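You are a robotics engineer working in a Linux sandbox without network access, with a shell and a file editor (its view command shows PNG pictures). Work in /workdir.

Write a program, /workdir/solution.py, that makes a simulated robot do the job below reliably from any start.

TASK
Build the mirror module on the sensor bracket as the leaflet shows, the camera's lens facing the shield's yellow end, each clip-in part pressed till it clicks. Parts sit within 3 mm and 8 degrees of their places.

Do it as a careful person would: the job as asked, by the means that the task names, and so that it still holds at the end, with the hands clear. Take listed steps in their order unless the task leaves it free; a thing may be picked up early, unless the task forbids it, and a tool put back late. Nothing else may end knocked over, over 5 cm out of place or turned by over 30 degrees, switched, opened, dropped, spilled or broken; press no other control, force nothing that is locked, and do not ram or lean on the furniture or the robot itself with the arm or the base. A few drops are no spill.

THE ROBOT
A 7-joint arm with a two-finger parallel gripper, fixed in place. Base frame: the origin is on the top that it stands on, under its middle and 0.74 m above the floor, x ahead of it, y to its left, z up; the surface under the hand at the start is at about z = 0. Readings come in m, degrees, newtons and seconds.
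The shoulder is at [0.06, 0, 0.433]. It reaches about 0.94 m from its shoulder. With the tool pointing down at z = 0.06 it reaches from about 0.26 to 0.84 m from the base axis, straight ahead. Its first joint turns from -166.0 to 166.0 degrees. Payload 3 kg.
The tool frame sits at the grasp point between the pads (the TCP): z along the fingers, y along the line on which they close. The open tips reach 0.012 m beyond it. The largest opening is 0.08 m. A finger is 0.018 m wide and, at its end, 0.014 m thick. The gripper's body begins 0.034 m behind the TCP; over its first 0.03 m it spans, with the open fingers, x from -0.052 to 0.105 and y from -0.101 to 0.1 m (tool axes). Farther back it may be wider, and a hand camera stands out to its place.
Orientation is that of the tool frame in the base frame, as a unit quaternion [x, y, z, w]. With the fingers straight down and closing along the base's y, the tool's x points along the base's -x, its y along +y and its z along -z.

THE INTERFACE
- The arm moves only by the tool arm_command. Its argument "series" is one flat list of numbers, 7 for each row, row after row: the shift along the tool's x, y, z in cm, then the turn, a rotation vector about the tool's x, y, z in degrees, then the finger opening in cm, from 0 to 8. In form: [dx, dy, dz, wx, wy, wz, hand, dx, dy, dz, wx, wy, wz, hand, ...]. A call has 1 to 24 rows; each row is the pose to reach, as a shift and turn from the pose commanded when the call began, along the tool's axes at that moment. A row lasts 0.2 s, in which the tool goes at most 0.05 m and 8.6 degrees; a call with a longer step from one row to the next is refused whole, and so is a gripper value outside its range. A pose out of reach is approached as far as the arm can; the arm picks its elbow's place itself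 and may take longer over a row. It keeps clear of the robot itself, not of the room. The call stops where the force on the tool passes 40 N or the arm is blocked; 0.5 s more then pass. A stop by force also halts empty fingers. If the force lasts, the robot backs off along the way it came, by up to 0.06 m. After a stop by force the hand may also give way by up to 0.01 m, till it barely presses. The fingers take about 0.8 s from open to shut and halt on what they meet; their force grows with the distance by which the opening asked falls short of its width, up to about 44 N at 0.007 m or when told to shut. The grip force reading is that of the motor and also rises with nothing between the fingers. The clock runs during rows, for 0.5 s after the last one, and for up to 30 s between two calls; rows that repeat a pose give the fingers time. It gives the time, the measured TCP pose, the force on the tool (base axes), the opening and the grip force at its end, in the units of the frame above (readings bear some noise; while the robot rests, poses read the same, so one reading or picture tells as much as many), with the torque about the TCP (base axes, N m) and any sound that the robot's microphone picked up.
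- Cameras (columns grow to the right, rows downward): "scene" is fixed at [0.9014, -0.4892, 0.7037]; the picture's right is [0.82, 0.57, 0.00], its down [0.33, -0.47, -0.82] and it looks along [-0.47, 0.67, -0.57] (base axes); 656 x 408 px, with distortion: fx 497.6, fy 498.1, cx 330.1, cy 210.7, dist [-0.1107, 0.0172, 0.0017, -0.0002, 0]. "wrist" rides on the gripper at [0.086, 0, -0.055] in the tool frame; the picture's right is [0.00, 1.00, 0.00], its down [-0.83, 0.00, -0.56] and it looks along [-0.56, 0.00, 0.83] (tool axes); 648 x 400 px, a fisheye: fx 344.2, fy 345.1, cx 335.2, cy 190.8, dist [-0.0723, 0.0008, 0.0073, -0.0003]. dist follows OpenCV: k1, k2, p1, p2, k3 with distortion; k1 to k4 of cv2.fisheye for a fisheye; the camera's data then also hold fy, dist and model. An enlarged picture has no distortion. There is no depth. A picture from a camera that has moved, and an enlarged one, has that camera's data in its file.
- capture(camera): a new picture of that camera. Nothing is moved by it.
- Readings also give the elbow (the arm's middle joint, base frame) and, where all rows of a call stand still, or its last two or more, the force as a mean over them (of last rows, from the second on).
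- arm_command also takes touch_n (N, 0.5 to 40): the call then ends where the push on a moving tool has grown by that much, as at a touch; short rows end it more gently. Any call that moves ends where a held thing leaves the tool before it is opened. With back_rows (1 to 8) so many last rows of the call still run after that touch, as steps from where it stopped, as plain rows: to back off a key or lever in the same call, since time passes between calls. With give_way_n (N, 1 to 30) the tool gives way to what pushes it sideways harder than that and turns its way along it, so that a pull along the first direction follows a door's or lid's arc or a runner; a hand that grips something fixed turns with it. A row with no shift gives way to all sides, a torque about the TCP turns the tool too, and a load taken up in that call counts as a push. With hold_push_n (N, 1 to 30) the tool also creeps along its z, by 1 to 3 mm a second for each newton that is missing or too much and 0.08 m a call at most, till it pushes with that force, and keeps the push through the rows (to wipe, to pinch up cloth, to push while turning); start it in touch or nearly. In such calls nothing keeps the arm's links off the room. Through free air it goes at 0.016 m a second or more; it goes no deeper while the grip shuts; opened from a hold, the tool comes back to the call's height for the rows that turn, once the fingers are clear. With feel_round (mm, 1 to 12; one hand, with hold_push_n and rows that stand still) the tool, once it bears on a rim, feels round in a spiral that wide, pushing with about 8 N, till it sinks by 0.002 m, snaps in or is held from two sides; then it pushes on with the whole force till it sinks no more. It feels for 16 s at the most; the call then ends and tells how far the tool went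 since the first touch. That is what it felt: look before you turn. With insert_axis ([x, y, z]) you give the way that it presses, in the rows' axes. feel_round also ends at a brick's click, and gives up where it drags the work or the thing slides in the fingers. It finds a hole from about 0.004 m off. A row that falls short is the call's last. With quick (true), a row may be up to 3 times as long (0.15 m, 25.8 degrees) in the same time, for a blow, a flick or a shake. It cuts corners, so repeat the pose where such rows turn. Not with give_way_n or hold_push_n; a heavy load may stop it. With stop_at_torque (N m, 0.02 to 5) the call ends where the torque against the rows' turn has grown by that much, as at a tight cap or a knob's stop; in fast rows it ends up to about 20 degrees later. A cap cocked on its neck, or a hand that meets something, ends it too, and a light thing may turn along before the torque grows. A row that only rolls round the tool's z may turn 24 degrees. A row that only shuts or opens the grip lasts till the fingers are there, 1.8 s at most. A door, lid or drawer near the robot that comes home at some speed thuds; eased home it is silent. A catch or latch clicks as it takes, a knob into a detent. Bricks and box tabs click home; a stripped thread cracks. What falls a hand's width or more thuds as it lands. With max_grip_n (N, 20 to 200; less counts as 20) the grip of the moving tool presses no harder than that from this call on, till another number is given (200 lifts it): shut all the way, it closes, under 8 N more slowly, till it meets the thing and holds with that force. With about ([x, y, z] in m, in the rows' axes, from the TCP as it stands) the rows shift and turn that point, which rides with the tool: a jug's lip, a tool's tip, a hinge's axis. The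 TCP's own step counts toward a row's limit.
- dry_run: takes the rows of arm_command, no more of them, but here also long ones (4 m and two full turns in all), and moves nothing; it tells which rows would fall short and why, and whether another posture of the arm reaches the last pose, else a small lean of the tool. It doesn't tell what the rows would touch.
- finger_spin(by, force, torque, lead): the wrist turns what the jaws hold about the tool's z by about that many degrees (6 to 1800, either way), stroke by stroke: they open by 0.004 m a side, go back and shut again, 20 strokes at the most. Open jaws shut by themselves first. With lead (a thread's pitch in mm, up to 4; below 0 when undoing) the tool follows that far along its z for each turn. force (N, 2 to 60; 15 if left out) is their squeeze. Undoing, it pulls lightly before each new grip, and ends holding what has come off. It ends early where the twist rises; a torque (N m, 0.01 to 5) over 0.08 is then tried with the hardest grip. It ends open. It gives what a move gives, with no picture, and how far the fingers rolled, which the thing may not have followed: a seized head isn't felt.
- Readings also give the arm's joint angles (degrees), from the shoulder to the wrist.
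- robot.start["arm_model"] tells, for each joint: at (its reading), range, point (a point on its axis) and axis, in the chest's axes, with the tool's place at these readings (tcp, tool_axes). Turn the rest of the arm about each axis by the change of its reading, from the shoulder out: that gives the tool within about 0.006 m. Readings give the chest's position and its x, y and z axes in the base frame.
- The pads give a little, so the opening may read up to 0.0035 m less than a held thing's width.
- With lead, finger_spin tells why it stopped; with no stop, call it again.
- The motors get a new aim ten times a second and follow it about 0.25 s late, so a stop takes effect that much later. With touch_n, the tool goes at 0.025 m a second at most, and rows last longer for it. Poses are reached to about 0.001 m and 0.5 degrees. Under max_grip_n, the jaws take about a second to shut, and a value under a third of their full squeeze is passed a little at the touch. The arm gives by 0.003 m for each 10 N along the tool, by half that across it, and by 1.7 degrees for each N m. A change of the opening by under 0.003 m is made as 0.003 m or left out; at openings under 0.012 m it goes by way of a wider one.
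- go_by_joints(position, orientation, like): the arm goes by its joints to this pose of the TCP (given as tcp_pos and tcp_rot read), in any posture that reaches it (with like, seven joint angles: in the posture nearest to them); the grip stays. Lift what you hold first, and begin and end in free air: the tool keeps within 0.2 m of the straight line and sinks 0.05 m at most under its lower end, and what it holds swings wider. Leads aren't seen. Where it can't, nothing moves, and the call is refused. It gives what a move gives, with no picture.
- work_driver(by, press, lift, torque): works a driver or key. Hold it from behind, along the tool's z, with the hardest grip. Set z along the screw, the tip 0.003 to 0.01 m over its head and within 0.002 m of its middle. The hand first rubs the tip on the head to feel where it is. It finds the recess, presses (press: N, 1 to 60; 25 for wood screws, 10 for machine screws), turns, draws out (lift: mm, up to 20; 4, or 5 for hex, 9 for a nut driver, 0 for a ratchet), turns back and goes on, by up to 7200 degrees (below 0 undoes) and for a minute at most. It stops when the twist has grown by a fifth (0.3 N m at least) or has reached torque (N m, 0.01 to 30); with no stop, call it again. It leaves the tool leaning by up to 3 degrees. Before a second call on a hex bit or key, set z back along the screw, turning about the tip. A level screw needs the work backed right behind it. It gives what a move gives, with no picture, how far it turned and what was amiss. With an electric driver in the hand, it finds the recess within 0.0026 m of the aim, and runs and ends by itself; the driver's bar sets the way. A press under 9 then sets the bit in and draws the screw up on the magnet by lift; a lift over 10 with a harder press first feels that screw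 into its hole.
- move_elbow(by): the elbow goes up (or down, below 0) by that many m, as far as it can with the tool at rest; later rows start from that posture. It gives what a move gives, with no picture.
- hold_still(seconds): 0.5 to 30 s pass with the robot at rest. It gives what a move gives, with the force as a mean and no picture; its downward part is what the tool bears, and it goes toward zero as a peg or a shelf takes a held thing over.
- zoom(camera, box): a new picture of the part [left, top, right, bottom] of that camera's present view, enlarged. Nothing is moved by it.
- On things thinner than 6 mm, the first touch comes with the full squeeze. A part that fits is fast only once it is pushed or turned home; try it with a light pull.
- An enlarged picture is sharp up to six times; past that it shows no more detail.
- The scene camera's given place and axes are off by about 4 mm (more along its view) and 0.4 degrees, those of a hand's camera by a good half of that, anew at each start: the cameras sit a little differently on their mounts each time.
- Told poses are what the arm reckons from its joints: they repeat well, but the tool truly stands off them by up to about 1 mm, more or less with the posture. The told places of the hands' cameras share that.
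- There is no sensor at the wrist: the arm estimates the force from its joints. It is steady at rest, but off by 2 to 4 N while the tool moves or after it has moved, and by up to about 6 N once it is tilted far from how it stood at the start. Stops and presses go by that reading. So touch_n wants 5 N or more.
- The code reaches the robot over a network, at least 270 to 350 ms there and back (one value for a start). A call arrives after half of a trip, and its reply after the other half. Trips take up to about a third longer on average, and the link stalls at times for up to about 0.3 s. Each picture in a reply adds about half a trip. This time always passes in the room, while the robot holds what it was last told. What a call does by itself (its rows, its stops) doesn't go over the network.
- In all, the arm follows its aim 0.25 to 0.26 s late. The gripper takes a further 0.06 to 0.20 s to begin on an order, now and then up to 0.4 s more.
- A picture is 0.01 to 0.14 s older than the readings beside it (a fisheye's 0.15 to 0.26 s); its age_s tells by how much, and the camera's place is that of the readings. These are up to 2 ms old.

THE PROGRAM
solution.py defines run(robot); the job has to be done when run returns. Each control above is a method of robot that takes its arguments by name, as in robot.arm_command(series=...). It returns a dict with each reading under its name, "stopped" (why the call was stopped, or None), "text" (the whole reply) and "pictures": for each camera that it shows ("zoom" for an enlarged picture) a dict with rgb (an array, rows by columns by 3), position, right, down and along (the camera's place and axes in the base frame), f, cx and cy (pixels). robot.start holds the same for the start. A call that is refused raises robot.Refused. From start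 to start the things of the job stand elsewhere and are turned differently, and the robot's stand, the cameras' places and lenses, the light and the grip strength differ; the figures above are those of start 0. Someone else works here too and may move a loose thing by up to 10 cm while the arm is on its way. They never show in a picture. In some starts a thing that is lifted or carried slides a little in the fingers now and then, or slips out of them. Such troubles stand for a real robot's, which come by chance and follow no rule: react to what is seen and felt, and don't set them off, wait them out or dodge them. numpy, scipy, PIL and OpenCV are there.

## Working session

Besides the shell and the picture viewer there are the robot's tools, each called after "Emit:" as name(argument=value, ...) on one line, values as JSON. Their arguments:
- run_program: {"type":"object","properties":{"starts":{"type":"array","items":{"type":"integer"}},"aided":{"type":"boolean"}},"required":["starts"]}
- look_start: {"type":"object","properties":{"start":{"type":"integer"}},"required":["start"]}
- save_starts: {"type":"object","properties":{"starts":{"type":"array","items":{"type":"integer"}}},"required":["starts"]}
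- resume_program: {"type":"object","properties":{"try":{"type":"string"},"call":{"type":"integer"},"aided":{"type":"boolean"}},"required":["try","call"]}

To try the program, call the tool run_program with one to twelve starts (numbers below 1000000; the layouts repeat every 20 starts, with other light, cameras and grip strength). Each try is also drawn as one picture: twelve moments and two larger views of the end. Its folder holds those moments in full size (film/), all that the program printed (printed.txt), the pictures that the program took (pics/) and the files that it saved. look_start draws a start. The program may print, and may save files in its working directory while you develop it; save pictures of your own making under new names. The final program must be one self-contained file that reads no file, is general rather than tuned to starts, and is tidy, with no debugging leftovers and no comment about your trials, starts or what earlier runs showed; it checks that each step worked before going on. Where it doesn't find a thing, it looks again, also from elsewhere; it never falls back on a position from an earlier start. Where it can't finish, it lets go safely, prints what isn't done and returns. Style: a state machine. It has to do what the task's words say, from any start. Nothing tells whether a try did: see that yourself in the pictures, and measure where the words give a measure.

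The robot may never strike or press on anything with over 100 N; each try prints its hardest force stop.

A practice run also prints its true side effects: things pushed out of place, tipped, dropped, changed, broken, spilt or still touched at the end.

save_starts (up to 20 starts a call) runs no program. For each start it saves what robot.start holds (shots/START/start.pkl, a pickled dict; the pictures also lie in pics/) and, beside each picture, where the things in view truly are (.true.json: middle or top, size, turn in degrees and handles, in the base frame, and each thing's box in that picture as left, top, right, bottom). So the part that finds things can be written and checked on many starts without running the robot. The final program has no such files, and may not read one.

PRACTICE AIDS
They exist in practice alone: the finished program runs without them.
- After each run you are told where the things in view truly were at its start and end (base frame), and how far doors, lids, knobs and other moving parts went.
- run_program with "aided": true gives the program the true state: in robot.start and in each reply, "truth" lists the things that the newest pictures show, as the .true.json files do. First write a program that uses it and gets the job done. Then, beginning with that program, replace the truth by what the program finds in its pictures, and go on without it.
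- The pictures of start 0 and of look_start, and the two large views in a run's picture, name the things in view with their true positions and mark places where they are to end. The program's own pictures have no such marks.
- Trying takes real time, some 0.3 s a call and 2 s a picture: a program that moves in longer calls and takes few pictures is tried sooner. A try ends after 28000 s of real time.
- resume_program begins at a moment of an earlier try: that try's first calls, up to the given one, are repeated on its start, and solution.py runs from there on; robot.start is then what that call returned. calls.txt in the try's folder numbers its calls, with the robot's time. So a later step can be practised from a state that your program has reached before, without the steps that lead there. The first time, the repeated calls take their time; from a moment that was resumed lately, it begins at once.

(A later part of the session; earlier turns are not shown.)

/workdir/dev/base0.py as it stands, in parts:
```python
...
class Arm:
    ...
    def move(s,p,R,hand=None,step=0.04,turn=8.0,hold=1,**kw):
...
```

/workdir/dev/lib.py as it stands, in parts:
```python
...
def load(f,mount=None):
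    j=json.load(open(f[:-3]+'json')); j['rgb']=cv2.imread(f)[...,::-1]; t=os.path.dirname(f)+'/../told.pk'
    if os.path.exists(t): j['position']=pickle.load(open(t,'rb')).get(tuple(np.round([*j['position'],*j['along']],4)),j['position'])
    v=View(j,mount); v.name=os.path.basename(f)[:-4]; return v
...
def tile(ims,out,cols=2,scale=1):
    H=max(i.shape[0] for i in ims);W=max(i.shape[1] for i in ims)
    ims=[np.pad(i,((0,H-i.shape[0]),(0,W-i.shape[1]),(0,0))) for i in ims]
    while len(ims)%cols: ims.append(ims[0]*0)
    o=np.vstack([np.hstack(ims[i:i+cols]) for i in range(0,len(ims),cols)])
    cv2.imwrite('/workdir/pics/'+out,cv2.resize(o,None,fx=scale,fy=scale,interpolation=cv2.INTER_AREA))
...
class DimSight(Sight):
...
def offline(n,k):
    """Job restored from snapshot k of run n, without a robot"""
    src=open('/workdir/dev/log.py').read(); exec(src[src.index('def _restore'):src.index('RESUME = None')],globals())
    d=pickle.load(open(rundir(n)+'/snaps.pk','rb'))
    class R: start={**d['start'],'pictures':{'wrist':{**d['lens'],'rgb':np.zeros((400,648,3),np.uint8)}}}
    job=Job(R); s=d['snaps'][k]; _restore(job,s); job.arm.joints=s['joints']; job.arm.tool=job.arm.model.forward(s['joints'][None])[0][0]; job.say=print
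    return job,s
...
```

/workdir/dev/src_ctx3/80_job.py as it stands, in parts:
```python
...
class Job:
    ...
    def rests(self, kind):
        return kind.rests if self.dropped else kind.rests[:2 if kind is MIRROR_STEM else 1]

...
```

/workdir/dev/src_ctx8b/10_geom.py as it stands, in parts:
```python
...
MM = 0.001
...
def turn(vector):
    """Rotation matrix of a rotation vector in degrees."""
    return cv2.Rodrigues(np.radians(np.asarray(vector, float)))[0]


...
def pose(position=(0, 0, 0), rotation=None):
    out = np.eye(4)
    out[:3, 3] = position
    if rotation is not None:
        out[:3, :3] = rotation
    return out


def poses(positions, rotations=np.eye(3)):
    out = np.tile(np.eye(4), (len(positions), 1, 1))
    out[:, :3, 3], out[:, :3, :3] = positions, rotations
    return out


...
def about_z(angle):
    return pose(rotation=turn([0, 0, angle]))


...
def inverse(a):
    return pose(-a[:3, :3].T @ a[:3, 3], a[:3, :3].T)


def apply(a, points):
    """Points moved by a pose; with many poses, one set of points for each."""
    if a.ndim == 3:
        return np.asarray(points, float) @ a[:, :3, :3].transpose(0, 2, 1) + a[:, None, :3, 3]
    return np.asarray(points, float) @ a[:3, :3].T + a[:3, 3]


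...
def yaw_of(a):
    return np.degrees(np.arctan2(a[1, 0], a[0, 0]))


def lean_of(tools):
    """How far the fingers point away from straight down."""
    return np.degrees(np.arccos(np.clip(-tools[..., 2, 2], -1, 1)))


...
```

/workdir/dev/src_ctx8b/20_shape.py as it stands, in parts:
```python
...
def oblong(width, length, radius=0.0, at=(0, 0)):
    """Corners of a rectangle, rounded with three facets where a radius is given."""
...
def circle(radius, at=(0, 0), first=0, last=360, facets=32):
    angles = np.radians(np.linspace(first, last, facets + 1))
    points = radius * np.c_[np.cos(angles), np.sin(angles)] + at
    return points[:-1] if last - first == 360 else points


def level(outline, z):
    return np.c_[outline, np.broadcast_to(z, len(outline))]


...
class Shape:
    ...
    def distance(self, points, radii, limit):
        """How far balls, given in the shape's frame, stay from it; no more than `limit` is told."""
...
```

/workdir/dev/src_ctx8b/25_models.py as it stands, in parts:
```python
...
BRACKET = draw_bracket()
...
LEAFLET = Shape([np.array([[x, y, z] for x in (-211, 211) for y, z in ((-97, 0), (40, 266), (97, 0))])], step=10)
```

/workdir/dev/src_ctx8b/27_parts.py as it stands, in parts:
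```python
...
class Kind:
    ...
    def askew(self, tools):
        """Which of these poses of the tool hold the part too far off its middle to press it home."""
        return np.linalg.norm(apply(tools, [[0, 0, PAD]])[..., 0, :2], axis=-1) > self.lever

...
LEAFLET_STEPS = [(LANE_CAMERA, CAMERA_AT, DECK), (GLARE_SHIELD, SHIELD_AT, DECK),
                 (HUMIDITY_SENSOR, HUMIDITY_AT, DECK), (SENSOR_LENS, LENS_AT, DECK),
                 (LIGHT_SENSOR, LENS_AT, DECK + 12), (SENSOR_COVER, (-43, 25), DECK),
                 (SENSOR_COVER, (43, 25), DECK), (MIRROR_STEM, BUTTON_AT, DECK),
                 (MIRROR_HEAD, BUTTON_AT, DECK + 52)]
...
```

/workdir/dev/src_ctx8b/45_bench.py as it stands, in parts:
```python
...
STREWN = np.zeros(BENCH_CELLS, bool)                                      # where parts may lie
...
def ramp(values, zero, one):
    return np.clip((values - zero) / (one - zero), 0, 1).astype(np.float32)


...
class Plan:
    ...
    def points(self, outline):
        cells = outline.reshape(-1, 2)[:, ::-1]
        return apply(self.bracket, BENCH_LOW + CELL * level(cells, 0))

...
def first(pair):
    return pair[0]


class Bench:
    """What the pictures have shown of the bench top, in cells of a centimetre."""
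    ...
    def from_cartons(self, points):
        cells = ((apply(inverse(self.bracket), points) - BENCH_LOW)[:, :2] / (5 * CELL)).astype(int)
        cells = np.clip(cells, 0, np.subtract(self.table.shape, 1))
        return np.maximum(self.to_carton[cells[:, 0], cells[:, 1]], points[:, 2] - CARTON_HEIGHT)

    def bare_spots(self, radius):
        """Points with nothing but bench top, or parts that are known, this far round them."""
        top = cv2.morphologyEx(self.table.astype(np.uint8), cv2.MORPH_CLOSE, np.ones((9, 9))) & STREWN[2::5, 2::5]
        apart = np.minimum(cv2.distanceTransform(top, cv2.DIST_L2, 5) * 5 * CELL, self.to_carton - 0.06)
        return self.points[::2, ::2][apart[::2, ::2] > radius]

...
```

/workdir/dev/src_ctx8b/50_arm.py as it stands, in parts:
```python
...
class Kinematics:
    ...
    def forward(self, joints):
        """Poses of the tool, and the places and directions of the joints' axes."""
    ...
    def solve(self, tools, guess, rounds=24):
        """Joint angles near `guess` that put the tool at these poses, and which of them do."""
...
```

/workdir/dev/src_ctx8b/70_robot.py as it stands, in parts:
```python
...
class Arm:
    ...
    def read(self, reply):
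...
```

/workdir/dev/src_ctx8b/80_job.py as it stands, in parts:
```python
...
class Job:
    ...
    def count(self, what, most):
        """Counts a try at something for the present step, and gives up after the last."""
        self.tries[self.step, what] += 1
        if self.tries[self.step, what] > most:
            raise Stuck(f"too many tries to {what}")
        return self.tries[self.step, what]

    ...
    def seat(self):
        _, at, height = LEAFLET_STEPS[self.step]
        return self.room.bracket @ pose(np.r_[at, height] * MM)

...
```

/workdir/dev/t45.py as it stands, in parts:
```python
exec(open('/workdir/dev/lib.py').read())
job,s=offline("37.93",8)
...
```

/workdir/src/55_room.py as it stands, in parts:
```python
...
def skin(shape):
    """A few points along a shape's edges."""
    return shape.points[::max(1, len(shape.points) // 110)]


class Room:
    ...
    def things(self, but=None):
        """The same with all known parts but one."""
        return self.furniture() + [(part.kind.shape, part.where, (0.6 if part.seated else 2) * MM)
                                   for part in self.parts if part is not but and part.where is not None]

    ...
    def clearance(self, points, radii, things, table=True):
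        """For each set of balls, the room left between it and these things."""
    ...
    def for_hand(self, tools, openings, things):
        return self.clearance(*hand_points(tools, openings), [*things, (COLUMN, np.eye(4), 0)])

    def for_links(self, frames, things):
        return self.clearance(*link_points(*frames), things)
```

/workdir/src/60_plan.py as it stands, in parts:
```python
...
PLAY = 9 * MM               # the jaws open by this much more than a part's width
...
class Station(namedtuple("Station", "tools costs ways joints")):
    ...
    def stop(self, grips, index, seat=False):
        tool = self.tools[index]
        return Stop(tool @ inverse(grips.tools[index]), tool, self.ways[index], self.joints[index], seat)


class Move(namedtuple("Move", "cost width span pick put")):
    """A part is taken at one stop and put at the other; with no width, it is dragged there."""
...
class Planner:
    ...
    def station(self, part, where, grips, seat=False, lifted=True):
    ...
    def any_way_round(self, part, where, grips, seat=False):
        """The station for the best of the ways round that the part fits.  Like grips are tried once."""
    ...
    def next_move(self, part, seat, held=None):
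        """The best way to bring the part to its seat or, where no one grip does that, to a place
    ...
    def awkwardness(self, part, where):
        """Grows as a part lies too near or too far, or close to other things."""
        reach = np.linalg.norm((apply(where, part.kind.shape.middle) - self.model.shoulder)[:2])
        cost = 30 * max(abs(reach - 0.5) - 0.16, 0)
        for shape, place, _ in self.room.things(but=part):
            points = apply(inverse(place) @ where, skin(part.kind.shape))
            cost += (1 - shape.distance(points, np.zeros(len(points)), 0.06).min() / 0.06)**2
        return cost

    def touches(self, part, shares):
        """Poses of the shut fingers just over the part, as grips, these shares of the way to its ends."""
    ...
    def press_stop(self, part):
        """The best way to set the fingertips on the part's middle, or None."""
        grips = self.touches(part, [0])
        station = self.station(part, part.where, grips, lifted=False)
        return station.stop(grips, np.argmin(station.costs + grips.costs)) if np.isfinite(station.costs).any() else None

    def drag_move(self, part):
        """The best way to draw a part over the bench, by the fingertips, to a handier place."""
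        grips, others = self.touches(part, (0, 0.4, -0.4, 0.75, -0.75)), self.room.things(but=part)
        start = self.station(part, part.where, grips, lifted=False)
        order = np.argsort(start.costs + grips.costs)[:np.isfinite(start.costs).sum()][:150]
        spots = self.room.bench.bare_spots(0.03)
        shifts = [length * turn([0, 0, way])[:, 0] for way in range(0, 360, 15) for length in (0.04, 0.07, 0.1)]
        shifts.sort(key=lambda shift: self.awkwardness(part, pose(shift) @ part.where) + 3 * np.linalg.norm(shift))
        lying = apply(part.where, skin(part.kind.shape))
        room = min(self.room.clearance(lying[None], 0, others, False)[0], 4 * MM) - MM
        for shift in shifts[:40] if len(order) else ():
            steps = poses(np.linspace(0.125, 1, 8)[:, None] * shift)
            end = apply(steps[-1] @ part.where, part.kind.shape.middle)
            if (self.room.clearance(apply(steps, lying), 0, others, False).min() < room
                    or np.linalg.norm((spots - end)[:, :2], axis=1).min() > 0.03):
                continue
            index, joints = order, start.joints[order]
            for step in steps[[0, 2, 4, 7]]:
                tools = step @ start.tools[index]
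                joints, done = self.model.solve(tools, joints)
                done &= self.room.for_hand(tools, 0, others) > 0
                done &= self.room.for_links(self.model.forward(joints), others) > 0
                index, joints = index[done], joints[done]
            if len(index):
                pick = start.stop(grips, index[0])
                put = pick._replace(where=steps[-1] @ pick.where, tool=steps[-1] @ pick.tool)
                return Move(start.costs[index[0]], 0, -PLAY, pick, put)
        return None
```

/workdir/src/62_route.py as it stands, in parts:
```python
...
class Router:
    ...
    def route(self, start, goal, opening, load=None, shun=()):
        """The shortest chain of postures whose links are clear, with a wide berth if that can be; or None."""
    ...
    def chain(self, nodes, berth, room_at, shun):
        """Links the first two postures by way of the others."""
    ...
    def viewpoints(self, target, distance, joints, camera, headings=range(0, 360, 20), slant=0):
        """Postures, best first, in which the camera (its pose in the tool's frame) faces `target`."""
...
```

```bash
cd /workdir; cat > dev/t46.py <<'E'
exec(open('/workdir/dev/lib.py').read())
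runs=pickle.load(open('/tmp/mc0.pk','rb'))[0]
im=np.full((700,1400,3),255,np.uint8); im2=np.full((700,700,3),255,np.uint8)
px=lambda p:np.rint(np.c_[700+p[:,0]*900,350-p[:,1]*900]).astype(np.int32)
px2=lambda p:np.rint(np.c_[350-p[:,1]*900,400-p[:,0]*900]).astype(np.int32)
cols=[(128,128,128),(0,200,200),(255,0,0),(0,140,255),(0,0,255),(0,120,0),(0,120,0),(200,0,200),(0,0,0)]
for lay in sorted(runs):
    job,s=offline(runs[lay],0); iB=inverse(job.room.bracket)
    cv2.polylines(im,[px(apply(iB,level(oblong(346,343,at=(-27,41.5)),0)*MM))],True,(220,220,220))
    cv2.putText(im,str(lay),tuple(px(iB[None,:3,3])[0]),0,0.4,(0,0,0))
    near=[]
    for k,p in enumerate(job.parts):
        pts=apply(p.where,p.kind.shape.hull)
        cv2.polylines(im,[cv2.convexHull(px(apply(iB,pts)))],True,cols[k]); cv2.polylines(im2,[cv2.convexHull(px2(pts))],True,cols[k])
        sk=apply(p.where,skin(p.kind.shape))
        d=np.maximum.reduce([sk[:,0]-0.146,-0.2-sk[:,0],sk[:,1]-0.213,-0.13-sk[:,1]]).min()
        if d<0.03: near.append((p.kind.name,round(d*1000),round(np.linalg.norm(sk[:,:2],axis=1).min()*1000)))
    print(lay,iB[:2,3],f'{yaw_of(iB):.0f}',near, f'far {max(np.linalg.norm(apply(p.where,p.kind.shape.middle)[:2]-[0.06,0]) for p in job.parts):.2f}')
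cv2.polylines(im2,[px2(level(oblong(346,343,at=(-27,41.5)),0)*MM)],True,(0,0,0)); cv2.circle(im2,(350,400),115,(0,0,0))
cv2.imwrite('pics/lay.png',np.hstack([im,im2]))
E
OMP_NUM_THREADS=1 python3 dev/t46.py
```

```text
0 [-0.442 -0.27 ] -0 [('sensor cover', 29, 284)] far 0.71
1 [-0.442 -0.273] 45 [('sensor cover', -2, 237)] far 0.77
2 [-0.342 -0.273] 45 [('sensor cover', 13, 159), ('sensor cover', 25, 280)] far 0.78
3 [-0.439 -0.275] 0 [('sensor cover', 16, 252)] far 0.82
4 [-0.44  -0.275] 45 [('sensor cover', 8, 183)] far 0.79
5 [-0.441 -0.273] -0 [] far 0.73
6 [-0.44  -0.274] -0 [('sensor cover', -8, 226)] far 0.82
7 [-0.438 -0.278] 0 [] far 0.71
8 [-0.44  -0.276] 0 [] far 0.76
9 [-0.44  -0.274] -0 [('sensor cover', -11, 205)] far 0.80
10 [-0.44  -0.275] 0 [] far 0.83
11 [-0.441 -0.272] -0 [('sensor cover', 17, 231)] far 0.83
12 [-0.439 -0.276] 90 [('sensor cover', 1, 191)] far 0.73
13 [ 0.46  -0.275] 135 [('light sensor', 1, 175)] far 0.83
14 [-0.44  -0.275] 90 [] far 0.81
15 [ 0.459 -0.276] 180 [('mirror stem', 15, 158)] far 0.83
16 [-0.04  -0.275] 90 [('sensor cover', -20, 229)] far 0.54
17 [ 0.56  -0.274] 135 [] far 0.85
18 [-0.44  -0.275] 45 [] far 0.83
19 [-0.439 -0.274] -0 [('sensor cover', 26, 219)] far 0.82
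```

View /workdir/pics/lay.png

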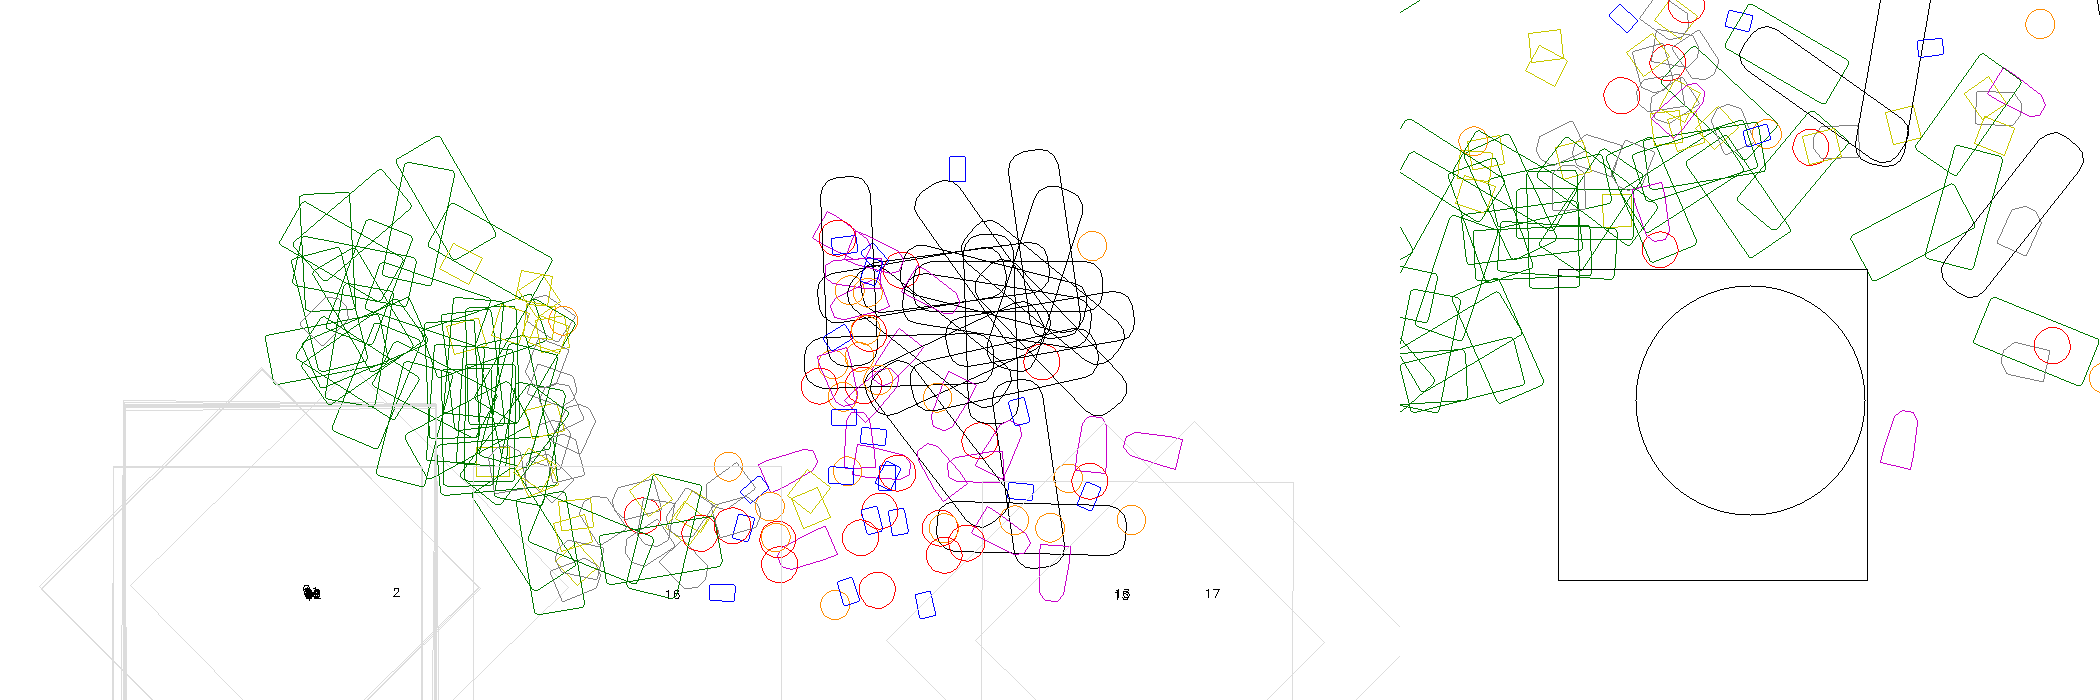

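```bash
cd /workdir; cat > dev/t47.py <<'E'
# synthetic layouts: parts, leaflet, cartons and robot place mixed from the known ones; planner and router only
exec(open('/workdir/dev/lib.py').read())
import time
runs=pickle.load(open('/workdir/dev/layruns.pk','rb'))
L={}
for lay in runs:
    job,s=offline(runs[lay],0); iB=inverse(job.room.bracket)
    L[lay]=dict(iB=iB,parts=[iB@p.where for p in job.parts],leaflet=iB@job.room.leaflet,to_carton=job.room.bench.to_carton,card=job.room.bench.card,joints=s['joints'])
def make(seed):
    rng=np.random.default_rng(seed)
    while True:
        job,s=offline(runs[0],0); room=job.room
        r=L[rng.integers(20)]; B=inverse(r['iB']); room.bracket=B; c=L[rng.integers(20)]
        room.leaflet=B@c['leaflet']; room.floor=1.5*MM; room.cartons=[]
        b=room.bench=Bench(B); b.card,b.to_carton=c['card'],c['to_carton']
        b.table=(b.to_carton>0.02)&STREWN[2::5,2::5]&(apply(r['iB'],b.points.reshape(-1,3))[:,1].reshape(b.card.shape)>-0.31)
        if b.from_cartons(level(oblong(0.346,0.343,at=(-0.027,0.0415)),0)).min()<0.02: continue
        for p in job.parts: p.where=None
        for k in (8,5,6,0,1,2,3,4,7):
            p=job.parts[k]
            for _ in range(60):
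                src=L[rng.integers(20)]['parts'][rng.choice([2,3,4]) if k in (2,3,4) else k]
                w=B@pose((*rng.normal(size=2)*0.008,0))@pose(src[:3,3])@about_z(rng.uniform(0,360) if k not in (5,6,8) else rng.choice([0,180])+rng.normal()*5)@pose((0,0,0),src[:3,:3])
                if k in (2,3,4): w=pose(w[:3,3]*[1,1,0])@about_z(rng.uniform(0,360))@p.kind.rests[0]
                sk=apply(w,skin(p.kind.shape)); m=apply(w,p.kind.shape.middle)[None]
                out=lambda q:np.maximum.reduce([q[:,0]-0.146,-0.2-q[:,0],q[:,1]-0.213,-0.13-q[:,1]]).min()
                if out(sk)<-0.02 or out(m)<0.018 or np.linalg.norm(sk[:,:2],axis=1).min()<0.155 or np.linalg.norm(m[0,:2]-[0.06,0])>0.83: continue
                if room.clearance(sk[None],0,room.things(but=p)[1:],False)[0]<0.018 or b.from_cartons(sk).min()<0.0: continue
                p.where=w; break
            else: break
        else:
            job.joints=job.router.viewpoints(B[:3,3],0.42,r['joints'],job.eyes.place)
            if len(job.joints): job.joints=job.joints[0]; return job
def play(job,say=lambda *a:None):
    joints=job.joints; P,R=job.planner,job.router; notes=[]
    for job.step,(kind,_,_) in enumerate(LEAFLET_STEPS):
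        for n in range(14):
            loose=[p for p in job.loose() if p.kind is kind]; m=None
            for plan in (lambda p:P.next_move(p,job.seat()),P.drag_move):
                for part in loose:
                    m=plan(part)
                    if m is not None: break
                if m is not None: break
            if m is None: return f'NO PLAN {kind.name} after {n} at {[p.where[:2,3] for p in loose]} B {[apply(inverse(job.room.bracket),p.where[:3,3])[:2] for p in loose]} {notes}'
            part.where=m.pick.where
            say(kind.name,f'cost {m.cost:.1f} w {m.width:.3f} lean {lean_of(m.pick.tool):.0f}>{lean_of(m.put.tool):.0f}',m.put.seat,m.pick.where[:2,3],m.put.where[:2,3])
            if R.route(joints,m.pick.joints,m.span+PLAY) is None: P.refused.append(m.pick.tool); notes.append(f'{job.step}:noway'); continue
            joints=m.pick.joints
            if not m.width:
                part.where=m.put.where; notes.append(f'{job.step}:drag')
                joints=job.arm.model.solve((pose(m.pick.way)@m.put.tool)[None],joints)[0][0]; continue
            part.where=None
            if R.route(joints,m.put.joints,m.width,(part,inverse(m.pick.tool)@m.pick.where)) is None:
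                P.refused.append(m.put.tool); notes.append(f'{job.step}:nocarry'); part.where=m.pick.where; continue
            joints=m.put.joints; part.where=m.put.where
            if m.put.seat:
                if kind.askew(inverse(m.put.where)@m.put.tool):
                    notes.append(f'{job.step}:press' if P.press_stop(part) else f'{job.step}:NOPRESS')
                part.where,part.seated=job.seat(),True; break
            notes.append(f'{job.step}:regrip')
        else: return f'LOOP {kind.name} {notes}'
    return 'ok '+' '.join(notes)
if __name__=='__main__':
    seeds=eval(sys.argv[1])
    for seed in seeds:
        t=time.time(); job=make(seed); iB=inverse(job.room.bracket)
        print(seed,iB[:2,3].round(2),f'{yaw_of(iB):.0f}',play(job,print if len(sys.argv)>2 else lambda *a:None),f'{time.time()-t:.0f}s',flush=True)
E
python3 -c "
import pickle; pickle.dump(pickle.load(open('/tmp/mc0.pk','rb'))[0],open('/workdir/dev/layruns.pk','wb'))"
(OMP_NUM_THREADS=1 timeout 560 python3 dev/t47.py "range(0,200,2)" > /tmp/sy0.txt 2>&1 &  OMP_NUM_THREADS=1 timeout 560 python3 dev/t47.py "range(1,200,2)" > /tmp/sy1.txt 2>&1; wait); cat /tmp/sy0.txt /tmp/sy1.txt | cut -c1-250
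```

```text
0 [-0.44 -0.28] 0 ok 5:regrip 6:drag 7:regrip 7:regrip 16s
2 [-0.04 -0.28] 90 ok 0:regrip 7:regrip 8:press 16s
4 [-0.44 -0.27] 90 ok 7:regrip 8s
6 [-0.44 -0.28] 0 ok 7:regrip 8s
8 [-0.44 -0.27] 90 ok 6:drag 6:regrip 7:regrip 15s
10 [ 0.46 -0.28] 180 ok 4:drag 7:regrip 7s
12 [-0.44 -0.28] 90 ok 7:regrip 6s
14 [-0.44 -0.28] 0 ok 7:regrip 9s
16 [-0.04 -0.28] 90 ok 7:regrip 8:press 13s
18 [ 0.56 -0.27] 135 ok 5:regrip 7:regrip 12s
20 [ 0.56 -0.27] 135 ok 7:regrip 7:regrip 12s
22 [ 0.46 -0.28] 180 ok 7:regrip 6s
24 [ 0.46 -0.28] 180 ok 7:regrip 7s
26 [ 0.56 -0.27] 135 ok 2:regrip 6:drag 7:regrip 15s
28 [ 0.46 -0.27] 135 ok 7:regrip 7:regrip 14s
30 [-0.34 -0.27] 45 ok 7:regrip 10s
32 [ 0.56 -0.27] 135 ok 7:regrip 8s
34 [-0.34 -0.27] 45 ok 7:regrip 7:regrip 14s
36 [-0.44 -0.28] 0 ok 5:regrip 7:regrip 7:regrip 12s
38 [-0.34 -0.27] 45 ok 1:drag 6:drag 7:regrip 11s
40 [-0.44 -0.27] -0 ok 7:regrip 7:regrip 9s
42 [ 0.46 -0.27] 135 ok 2:regrip 7:regrip 9s
44 [ 0.46 -0.27] 135 ok 7:regrip 7:regrip 13s
46 [-0.34 -0.27] 45 ok 5:regrip 6:drag 6:drag 6:drag 7:regrip 19s
48 [-0.34 -0.27] 45 ok 0:drag 0:regrip 6:drag 6:drag 7:regrip 16s
50 [ 0.46 -0.28] 180 ok 7:regrip 6s
52 [ 0.46 -0.28] 180 ok 6:drag 7:regrip 11s
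54 [ 0.56 -0.27] 135 ok 5:regrip 7:regrip 11s
56 [-0.44 -0.28] 90 ok 7:regrip 7s
58 [-0.44 -0.28] 0 ok 7:regrip 7:regrip 10s
60 [-0.44 -0.28] 45 ok 5:regrip 7:regrip 7:regrip 14s
62 [-0.04 -0.28] 90 ok 1:regrip 2:regrip 7:regrip 7:regrip 8:regrip 8:press 20s
64 [ 0.56 -0.27] 135 ok 6:drag 7:regrip 14s
66 [-0.44 -0.27] -0 ok 6:regrip 7:regrip 8:drag 12s
68 [-0.44 -0.28] 0 ok 0:drag 7:regrip 8:regrip 11s
70 [-0.44 -0.28] 90 ok 7:regrip 8:drag 10s
72 [-0.44 -0.27] -0 ok 6:drag 7:regrip 7:regrip 12s
74 [-0.44 -0.28] 0 ok 5:regrip 7:regrip 9s
76 [-0.44 -0.28] 0 ok 6:regrip 7:regrip 10s
78 [-0.44 -0.27] 90 ok 6:drag 6:regrip 7:regrip 7:regrip 16s
80 [-0.44 -0.27] 90 ok 6:drag 6:drag 6:drag 6:drag 6:regrip 7:regrip 7:regrip 8:drag 26s
82 [ 0.46 -0.27] 135 ok 2:drag 7:regrip 7:regrip 14s
84 [ 0.46 -0.27] 135 ok 7:regrip 8s
86 [-0.34 -0.27] 45 ok 0:regrip 5:regrip 6:drag 7:regrip 7:regrip 18s
88 [ 0.46 -0.27] 135 ok 6:regrip 7:regrip 12s
90 [ 0.46 -0.27] 135 ok 7:drag 7:regrip 7:regrip 13s
1 [-0.44 -0.27] 45 ok 7:regrip 7:regrip 8:regrip 16s
3 [-0.04 -0.28] 90 LOOP sensor cover ['6:drag', '6:drag', '6:drag', '6:drag', '6:drag', '6:drag', '6:drag', '6:drag', '6:drag', '6:drag', '6:drag', '6:drag', '6:drag', '6:drag'] 24s
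5 [ 0.46 -0.27] 135 ok 7:regrip 7s
7 [ 0.46 -0.27] 135 ok 7:regrip 7:regrip 12s
9 [-0.44 -0.28] 0 ok 6:drag 7:regrip 10s
11 [-0.34 -0.27] 45 ok 7:regrip 7:regrip 11s
13 [-0.04 -0.28] 90 ok 5:regrip 7:regrip 8:press 15s
15 [-0.44 -0.28] 45 ok 7:regrip 7s
17 [-0.44 -0.27] 90 LOOP sensor cover ['6:drag', '6:drag', '6:drag', '6:drag', '6:drag', '6:drag', '6:drag', '6:drag', '6:drag', '6:drag', '6:drag', '6:drag', '6:drag', '6:drag'] 32s
19 [ 0.56 -0.27] 135 ok 2:regrip 7:regrip 7:regrip 13s
21 [-0.44 -0.27] -0 NO PLAN humidity sensor after 0 at [array([0.723, 0.487])] B [array([0.284, 0.212])] [] 2s
23 [-0.44 -0.27] -0 ok 7:regrip 7:regrip 10s
25 [ 0.56 -0.27] 135 ok 7:regrip 7:regrip 12s
27 [-0.44 -0.27] -0 ok 7:regrip 8s
29 [ 0.46 -0.27] 135 ok 7:regrip 7:regrip 12s
31 [-0.44 -0.27] -0 ok 5:regrip 6:drag 7:regrip 12s
33 [ 0.56 -0.27] 135 ok 6:drag 7:regrip 7:regrip 18s
35 [-0.34 -0.27] 45 ok 7:regrip 7s
37 [-0.44 -0.28] 90 ok 7:regrip 7:regrip 8:drag 15s
39 [ 0.46 -0.28] 180 ok 7:regrip 7:regrip 9s
41 [ 0.46 -0.27] 135 ok 7:regrip 7s
43 [-0.44 -0.28] 0 ok 7:regrip 6s
45 [-0.44 -0.27] 90 ok 7:regrip 7:regrip 11s
47 [-0.44 -0.28] 0 ok 5:regrip 7:regrip 7:regrip 13s
49 [ 0.56 -0.27] 135 ok 6:drag 7:regrip 14s
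51 [-0.04 -0.28] 90 ok 7:regrip 8:regrip 8:press 15s
53 [ 0.46 -0.28] 180 ok 7:regrip 7:regrip 9s
55 [-0.44 -0.27] -0 ok 6:drag 7:regrip 7:regrip 11s
57 [-0.44 -0.27] 45 ok 7:regrip 11s
59 [ 0.46 -0.28] 180 ok 7:regrip 7:regrip 9s
61 [ 0.46 -0.28] 180 ok 6:drag 7:regrip 12s
63 [ 0.46 -0.27] 135 ok 6:regrip 7:regrip 12s
65 [-0.34 -0.27] 45 ok 0:regrip 7:regrip 9s
67 [ 0.46 -0.28] 180 ok 7:regrip 6s
69 [ 0.46 -0.27] 135 NO PLAN mirror stem after 0 at [array([ 0.069, -0.157])] B [array([ 0.522, -0.114])] ['4:regrip'] 7s
71 [-0.44 -0.28] 0 ok 5:regrip 6:drag 7:regrip 7:regrip 14s
73 [-0.04 -0.28] 90 ok 1:regrip 7:regrip 8:press 14s
75 [ 0.46 -0.27] 135 ok 7:regrip 8s
77 [-0.44 -0.28] 90 ok 7:regrip 6s
79 [-0.34 -0.27] 45 ok 0:drag 0:regrip 7:regrip 11s
81 [-0.44 -0.28] 90 ok 7:regrip 8:drag 13s
83 [-0.44 -0.27] 90 ok 7:regrip 8:drag 11s
85 [-0.44 -0.27] 90 ok 7:regrip 7:regrip 9s
87 [-0.44 -0.28] 90 ok 7:regrip 8:regrip 8s
89 [ 0.56 -0.27] 135 ok 7:regrip 7:regrip 11s
91 [-0.44 -0.27] 90 ok 6:drag 6:drag 6:drag 6:drag 7:regrip 14s
93 [-0.44 -0.28] 90 ok 7:regrip 6s
95 [-0.44 -0.27] 90 ok 5:regrip 7:regrip 7:regrip 13s
97 [-0.34 -0.27] 45 ok 1:regrip 6:drag 7:regrip 12s
```

```bash
cd /workdir; cat > dev/t48.py <<'E'
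# top view of synthetic layouts with the moves made
src=open('/workdir/dev/t47.py').read(); exec(src[:src.index("if __name__")])
def top(job,moves,title):
    im=np.full((620,620,3),255,np.uint8); px=lambda p:np.rint(np.c_[310-p[:,1]*380,450-p[:,0]*380]).astype(np.int32)
    b=job.room.bench
    for p in px(b.points[b.to_carton<0]): cv2.circle(im,tuple(p),2,(150,200,240),-1)
    cv2.polylines(im,[px(level(oblong(346,343,at=(-27,41.5)),0)*MM)],True,(0,0,0)); cv2.circle(im,(310,450),49,(0,0,0))
    for sh,w in ((BRACKET,job.room.bracket),(LEAFLET,job.room.leaflet)): cv2.polylines(im,[cv2.convexHull(px(apply(w,sh.hull)))],True,(0,150,0))
    cv2.polylines(im,[px(apply(job.room.bracket,np.array([[-.7,-.33,0],[.7,-.33,0]])))],False,(128,128,128))
    for k,p in enumerate(job.parts): cv2.polylines(im,[cv2.convexHull(px(apply(p.where,p.kind.shape.hull)))],True,(255,0,0) if not p.seated else (200,200,200))
    cv2.putText(im,title,(5,15),0,0.5,(0,0,0))
    for a,c in moves: cv2.arrowedLine(im,tuple(px(np.array([[*a,0]]))[0]),tuple(px(np.array([[*c,0]]))[0]),(0,0,255),1,tipLength=0.15)
    return im
ims=[]
for seed in eval(sys.argv[1]):
    job=make(seed); moves=[]
    def say(*a):
        if ' w 0.000' in a[1]: moves.append(a[3:5]); print('  ',*a) if len(moves)<6 else None
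    start=[p.where for p in job.parts]
    res=play(job,say); print(seed,res[:120])
    if res.startswith('ok'):
        for p,w in zip(job.parts,start): p.where,p.seated=w,False
    ims.append(top(job,moves,str(seed)))
tile(ims,'syn.png',3)
E
OMP_NUM_THREADS=1 python3 dev/t48.py "[3,17,80,91,21,69]"
```

```text
   sensor cover cost 0.0 w 0.000 lean 0>0 False [0.382 0.373] [0.422 0.373]
   sensor cover cost 0.0 w 0.000 lean 0>0 False [0.422 0.373] [0.462 0.373]
   sensor cover cost 0.0 w 0.000 lean 0>0 False [0.462 0.373] [0.424 0.383]
   sensor cover cost 0.0 w 0.000 lean 0>0 False [0.424 0.383] [0.464 0.383]
   sensor cover cost 0.3 w 0.000 lean 16>16 False [0.464 0.383] [0.424 0.383]
3 LOOP sensor cover ['6:drag', '6:drag', '6:drag', '6:drag', '6:drag', '6:drag', '6:drag', '6:drag', '6:drag', '6:drag', '
   sensor cover cost 0.4 w 0.000 lean 16>16 False [ 0.366 -0.025] [ 0.406 -0.025]
   sensor cover cost 0.1 w 0.000 lean 0>0 False [ 0.406 -0.025] [ 0.446 -0.025]
   sensor cover cost 0.0 w 0.000 lean 0>0 False [ 0.446 -0.025] [ 0.406 -0.025]
   sensor cover cost 0.1 w 0.000 lean 0>0 False [ 0.406 -0.025] [ 0.446 -0.025]
   sensor cover cost 0.0 w 0.000 lean 0>0 False [ 0.446 -0.025] [ 0.406 -0.025]
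17 LOOP sensor cover ['6:drag', '6:drag', '6:drag', '6:drag', '6:drag', '6:drag', '6:drag', '6:drag', '6:drag', '6:drag', '
   sensor cover cost 0.8 w 0.000 lean 24>24 False [ 0.318 -0.026] [ 0.418 -0.026]
   sensor cover cost 0.0 w 0.000 lean 0>0 False [ 0.418 -0.026] [ 0.458 -0.026]
   sensor cover cost 0.0 w 0.000 lean 0>0 False [ 0.458 -0.026] [ 0.419 -0.016]
   sensor cover cost 0.0 w 0.000 lean 0>0 False [ 0.419 -0.016] [ 0.399 -0.05 ]
   mirror head cost 0.6 w 0.000 lean 24>24 False [ 0.366 -0.757] [ 0.316 -0.67 ]
80 ok 6:drag 6:drag 6:drag 6:drag 6:regrip 7:regrip 7:regrip 8:drag
   sensor cover cost 0.3 w 0.000 lean 0>0 False [ 0.389 -0.018] [ 0.429 -0.018]
   sensor cover cost 0.0 w 0.000 lean 0>0 False [ 0.429 -0.018] [ 0.401 -0.047]
   sensor cover cost 0.1 w 0.000 lean 0>0 False [ 0.401 -0.047] [ 0.441 -0.047]
   sensor cover cost 0.0 w 0.000 lean 0>0 False [ 0.441 -0.047] [ 0.481 -0.047]
91 ok 6:drag 6:drag 6:drag 6:drag 7:regrip
21 NO PLAN humidity sensor after 0 at [array([0.723, 0.487])] B [array([0.284, 0.212])] []
69 NO PLAN mirror stem after 0 at [array([ 0.069, -0.157])] B [array([ 0.522, -0.114])] ['4:regrip']
```

View /workdir/pics/syn.png

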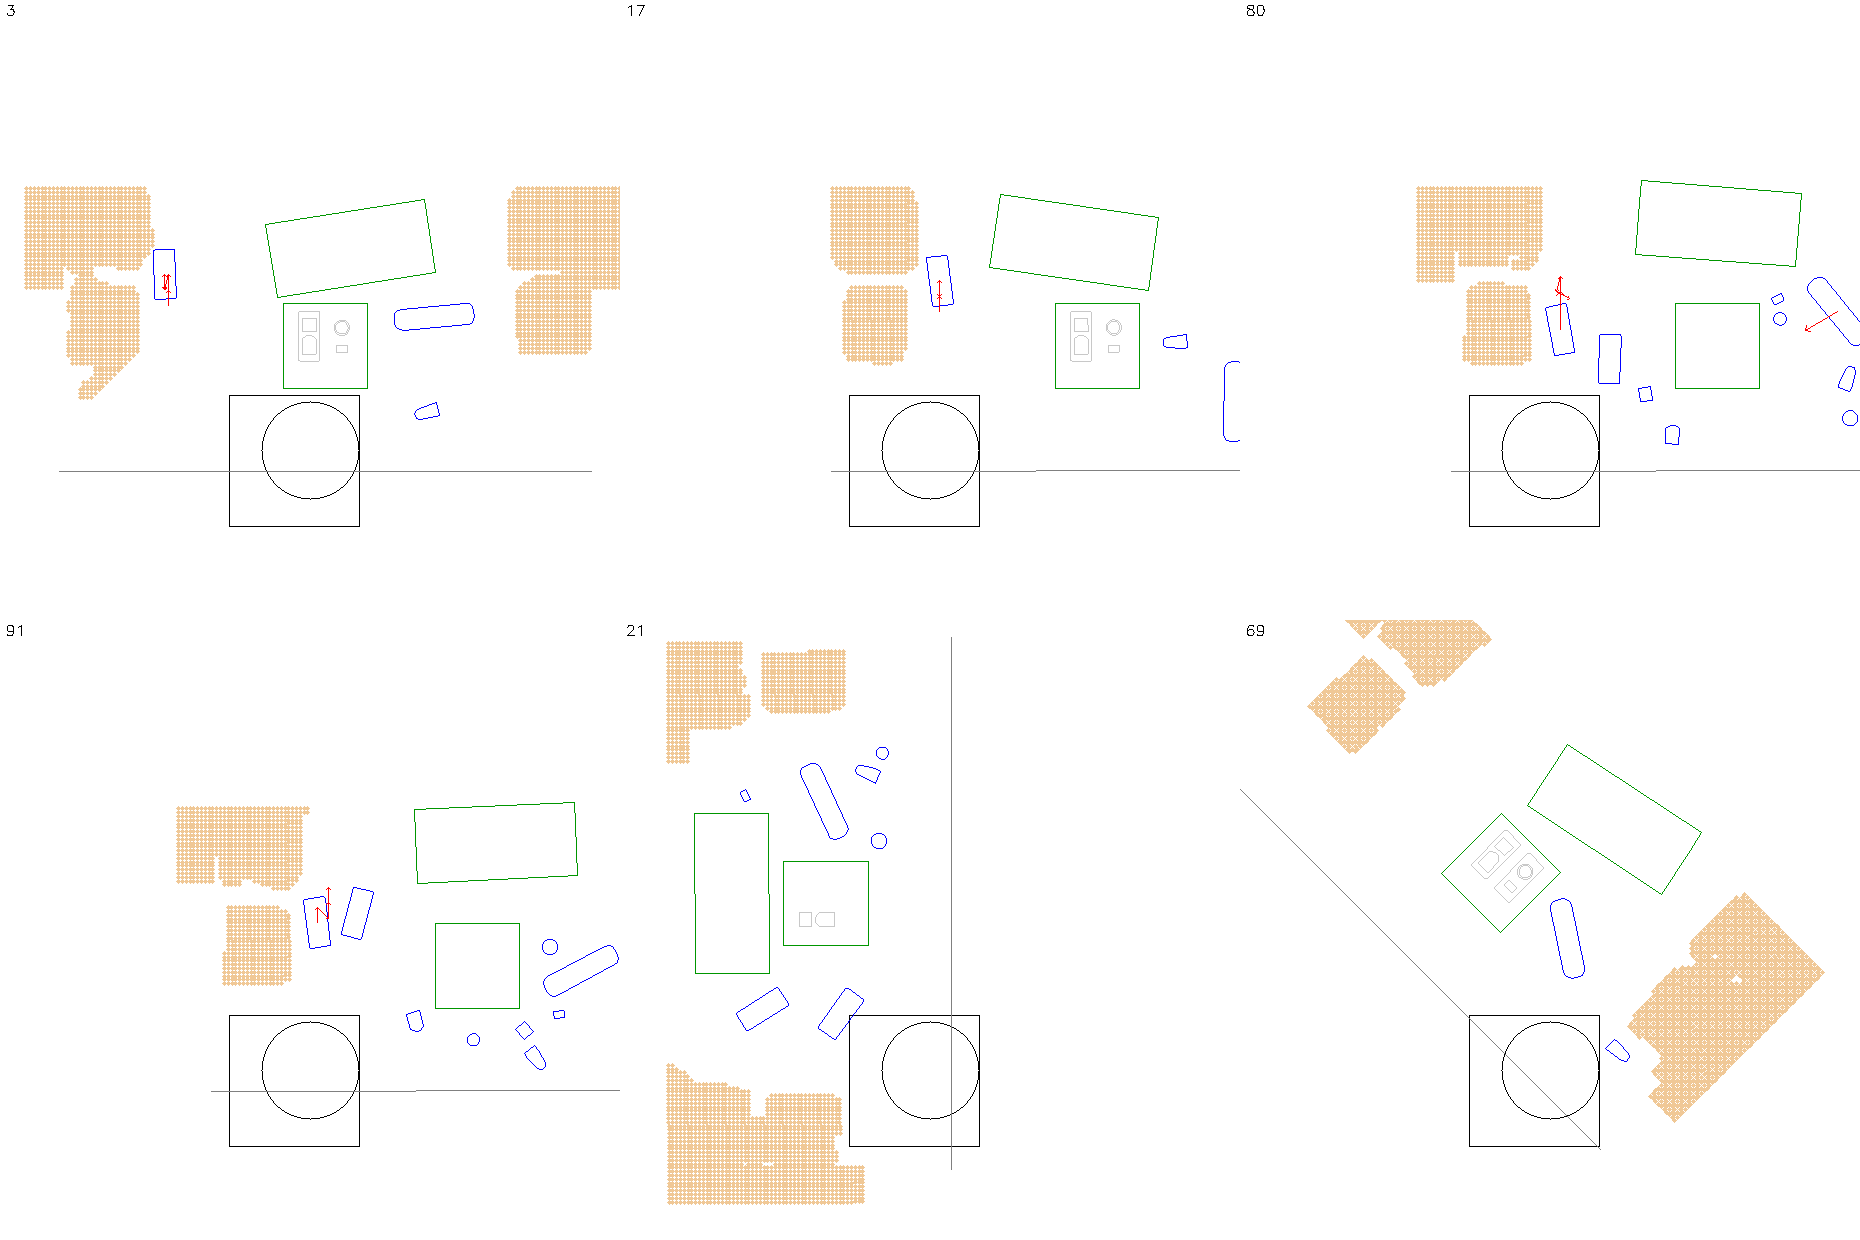

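```bash
cd /workdir; cp -r src dev/src_ctx9; cat > /tmp/ed.py <<'E'
def sub(f,a,b):
    p='/workdir/src/'+f; s=open(p).read(); assert s.count(a)==1,(s.count(a),a); open(p,'w').write(s.replace(a,b))
E
python3 - <<'E'
exec(open('/tmp/ed.py').read())
sub('60_plan.py','''        cost = 30 * max(abs(reach - 0.5) - 0.16, 0)
        for shape, place, _ in self.room.things(but=part):
            points = apply(inverse(place) @ where, skin(part.kind.shape))
            cost += (1 - shape.distance(points, np.zeros(len(points)), 0.06).min() / 0.06)**2
        return cost
''','''        points = apply(where, skin(part.kind.shape))
        cost = 30 * max(abs(reach - 0.5) - 0.16, 0) + 2 * ramp(self.room.bench.from_cartons(points).min(), 0.1, 0)**2
        for shape, place, _ in self.room.things(but=part):
            cost += (1 - shape.distance(apply(inverse(place), points), np.zeros(len(points)), 0.06).min() / 0.06)**2
        return cost
''')
s=open('src/60_plan.py').read(); i=s.index('    def drag_move')
s=s[:i]+'''    def drags(self, part):
        """Ways to draw a part over the bench by the fingertips, those to the handiest places first."""
        grips, others = self.touches(part, (0, 0.4, -0.4, 0.75, -0.75)), self.room.things(but=part)
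        start = self.station(part, part.where, grips, lifted=False)
        order = np.argsort(start.costs + grips.costs)[:np.isfinite(start.costs).sum()][:150]
        spots, from_cartons = self.room.bench.bare_spots(0.03), self.room.bench.from_cartons
        shifts = [length * turn([0, 0, way])[:, 0] for way in range(0, 360, 15) for length in (0.04, 0.07, 0.1, 0.14)]
        shifts.sort(key=lambda shift: self.awkwardness(part, pose(shift) @ part.where) + 3 * np.linalg.norm(shift))
        lying = apply(part.where, skin(part.kind.shape))
        room = min(self.room.clearance(lying[None], 0, others, False)[0], 4 * MM) - MM
        for shift in shifts[:60] if len(order) else ():
            steps = poses(np.linspace(0.125, 1, 8)[:, None] * shift)
            swept, end = apply(steps, lying), apply(steps[-1] @ part.where, part.kind.shape.middle)
            if (self.room.clearance(swept, 0, others, False).min() < room
                    or from_cartons(swept.reshape(-1, 3)).min() < min(from_cartons(lying).min() - 5 * MM, 0)
                    or np.linalg.norm((spots - end)[:, :2], axis=1).min() > 0.03):
                continue
            index, joints = order, start.joints[order]
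            for step in steps[[0, 2, 4, 7]]:
                tools = step @ start.tools[index]
                joints, done = self.model.solve(tools, joints)
                done &= self.room.for_hand(tools, 0, others) > 0
                done &= self.room.for_links(self.model.forward(joints), others) > 0
                index, joints = index[done], joints[done]
            if len(index):
                pick = start.stop(grips, index[0])
                put = pick._replace(where=steps[-1] @ pick.where, tool=steps[-1] @ pick.tool)
                yield Move(start.costs[index[0]], 0, -PLAY, pick, put)

    def drag_move(self, part):
        """The first drag that ends where the part can be taken, or else the one to the handiest place."""
        moves = list(itertools.islice(self.drags(part), 12))
        grips = part.kind.all_grips if part.fallen else part.kind.grips
        useful = (move for move in moves if np.isfinite(self.any_way_round(part, move.put.where, grips).costs).any())
        return next(itertools.chain(useful, moves), None)
'''
open('src/60_plan.py','w').write(s)
E
OMP_NUM_THREADS=1 python3 dev/t47.py "[3,17,80,91,46,48,0,8,38,86]" > /tmp/a.txt &  OMP_NUM_THREADS=1 python3 dev/t47.py "[10,26,52,64,66,68,70,72,78,82,90,79]"; wait; cat /tmp/a.txt
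```

```text
10 [ 0.46 -0.28] 180 ok 4:drag 7:regrip 8s
26 [ 0.56 -0.27] 135 ok 2:regrip 6:drag 7:regrip 16s
52 [ 0.46 -0.28] 180 ok 6:drag 7:regrip 12s
64 [ 0.56 -0.27] 135 ok 6:drag 7:regrip 14s
66 [-0.44 -0.27] -0 ok 6:regrip 7:regrip 8:drag 13s
68 [-0.44 -0.28] 0 ok 0:drag 7:regrip 8:regrip 10s
70 [-0.44 -0.28] 90 ok 7:regrip 8:drag 11s
72 [-0.44 -0.27] -0 ok 6:drag 7:regrip 7:regrip 13s
78 [-0.44 -0.27] 90 ok 6:drag 7:regrip 7:regrip 13s
82 [ 0.46 -0.27] 135 ok 2:drag 7:regrip 7:regrip 13s
90 [ 0.46 -0.27] 135 ok 7:drag 7:regrip 10s
79 [-0.34 -0.27] 45 ok 0:drag 7:regrip 12s
3 [-0.04 -0.28] 90 ok 6:drag 7:regrip 7:regrip 8:press 18s
17 [-0.44 -0.27] 90 ok 6:drag 7:regrip 7:regrip 8:drag 17s
80 [-0.44 -0.27] 90 ok 6:drag 7:regrip 7:regrip 8:drag 17s
91 [-0.44 -0.27] 90 ok 6:drag 7:regrip 8s
46 [-0.34 -0.27] 45 ok 5:regrip 6:drag 7:regrip 14s
48 [-0.34 -0.27] 45 ok 0:drag 0:regrip 6:drag 7:regrip 13s
0 [-0.44 -0.28] 0 ok 5:regrip 6:drag 7:regrip 7:regrip 17s
8 [-0.44 -0.27] 90 ok 6:drag 7:regrip 10s
38 [-0.34 -0.27] 45 ok 1:drag 6:drag 7:regrip 14s
86 [-0.34 -0.27] 45 ok 0:regrip 5:regrip 6:drag 6:regrip 7:regrip 7:regrip 24s
```

```bash
cd /workdir
(OMP_NUM_THREADS=1 python3 dev/t47.py "range(100,400,2)" > /tmp/sy0.txt 2>&1 &  OMP_NUM_THREADS=1 python3 dev/t47.py "range(101,400,2)" > /tmp/sy1.txt 2>&1; wait); cat /tmp/sy0.txt /tmp/sy1.txt | grep -E "NO|LOOP|noway|nocarry|drag.*drag.*drag|Error" | cut -c1-250
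```

```text
Still running in the background as job /tmp/bash_jobs.1000/dbc9cb6888b0 (pid 10597).
```

```bash
cat /tmp/bash_jobs.1000/dbc9cb6888b0/stdout; cat /tmp/sy?.txt | wc -l
```

```text
170 [ 0.46 -0.28] 180 NO PLAN mirror stem after 0 at [array([-0.079, -0.163])] B [array([ 0.538, -0.114])] [] 6s
289 [ 0.46 -0.27] 135 NO PLAN mirror stem after 0 at [array([ 0.076, -0.153])] B [array([ 0.514, -0.113])] ['2:regrip', '4:regrip'] 9s
300
```

```bash
cd /workdir; cat > /tmp/t.py <<'E'
src=open('/workdir/dev/t47.py').read(); exec(src[:src.index("if __name__")])
for seed in (170,289,69,21):
    job=make(seed); b=job.room.bench
    p=job.parts[7 if seed!=21 else 2]; print('to carton',b.from_cartons(apply(p.where,skin(p.kind.shape))).min())
    b.to_carton=b.to_carton+0.03
    print(seed,play(job))
    job=make(seed); b=job.room.bench; b.to_carton=b.to_carton+1
    print(seed,play(job))
E
OMP_NUM_THREADS=1 python3 /tmp/t.py
```

```text
to carton 0.04500000178813934
170 ok 7:drag 7:regrip 7:regrip
170 ok 7:regrip 7:regrip
to carton 0.013000000268220901
289 ok 2:regrip 4:regrip 7:drag 7:regrip 7:regrip
289 ok 2:regrip 4:regrip 7:regrip 7:regrip
to carton 0.04500000178813934
69 ok 4:regrip 7:drag 7:regrip
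69 ok 4:regrip 7:regrip
to carton 0.1588139683008194
21 NO PLAN humidity sensor after 0 at [array([0.723, 0.487])] B [array([0.284, 0.212])] []
21 NO PLAN humidity sensor after 0 at [array([0.723, 0.487])] B [array([0.284, 0.212])] []
```

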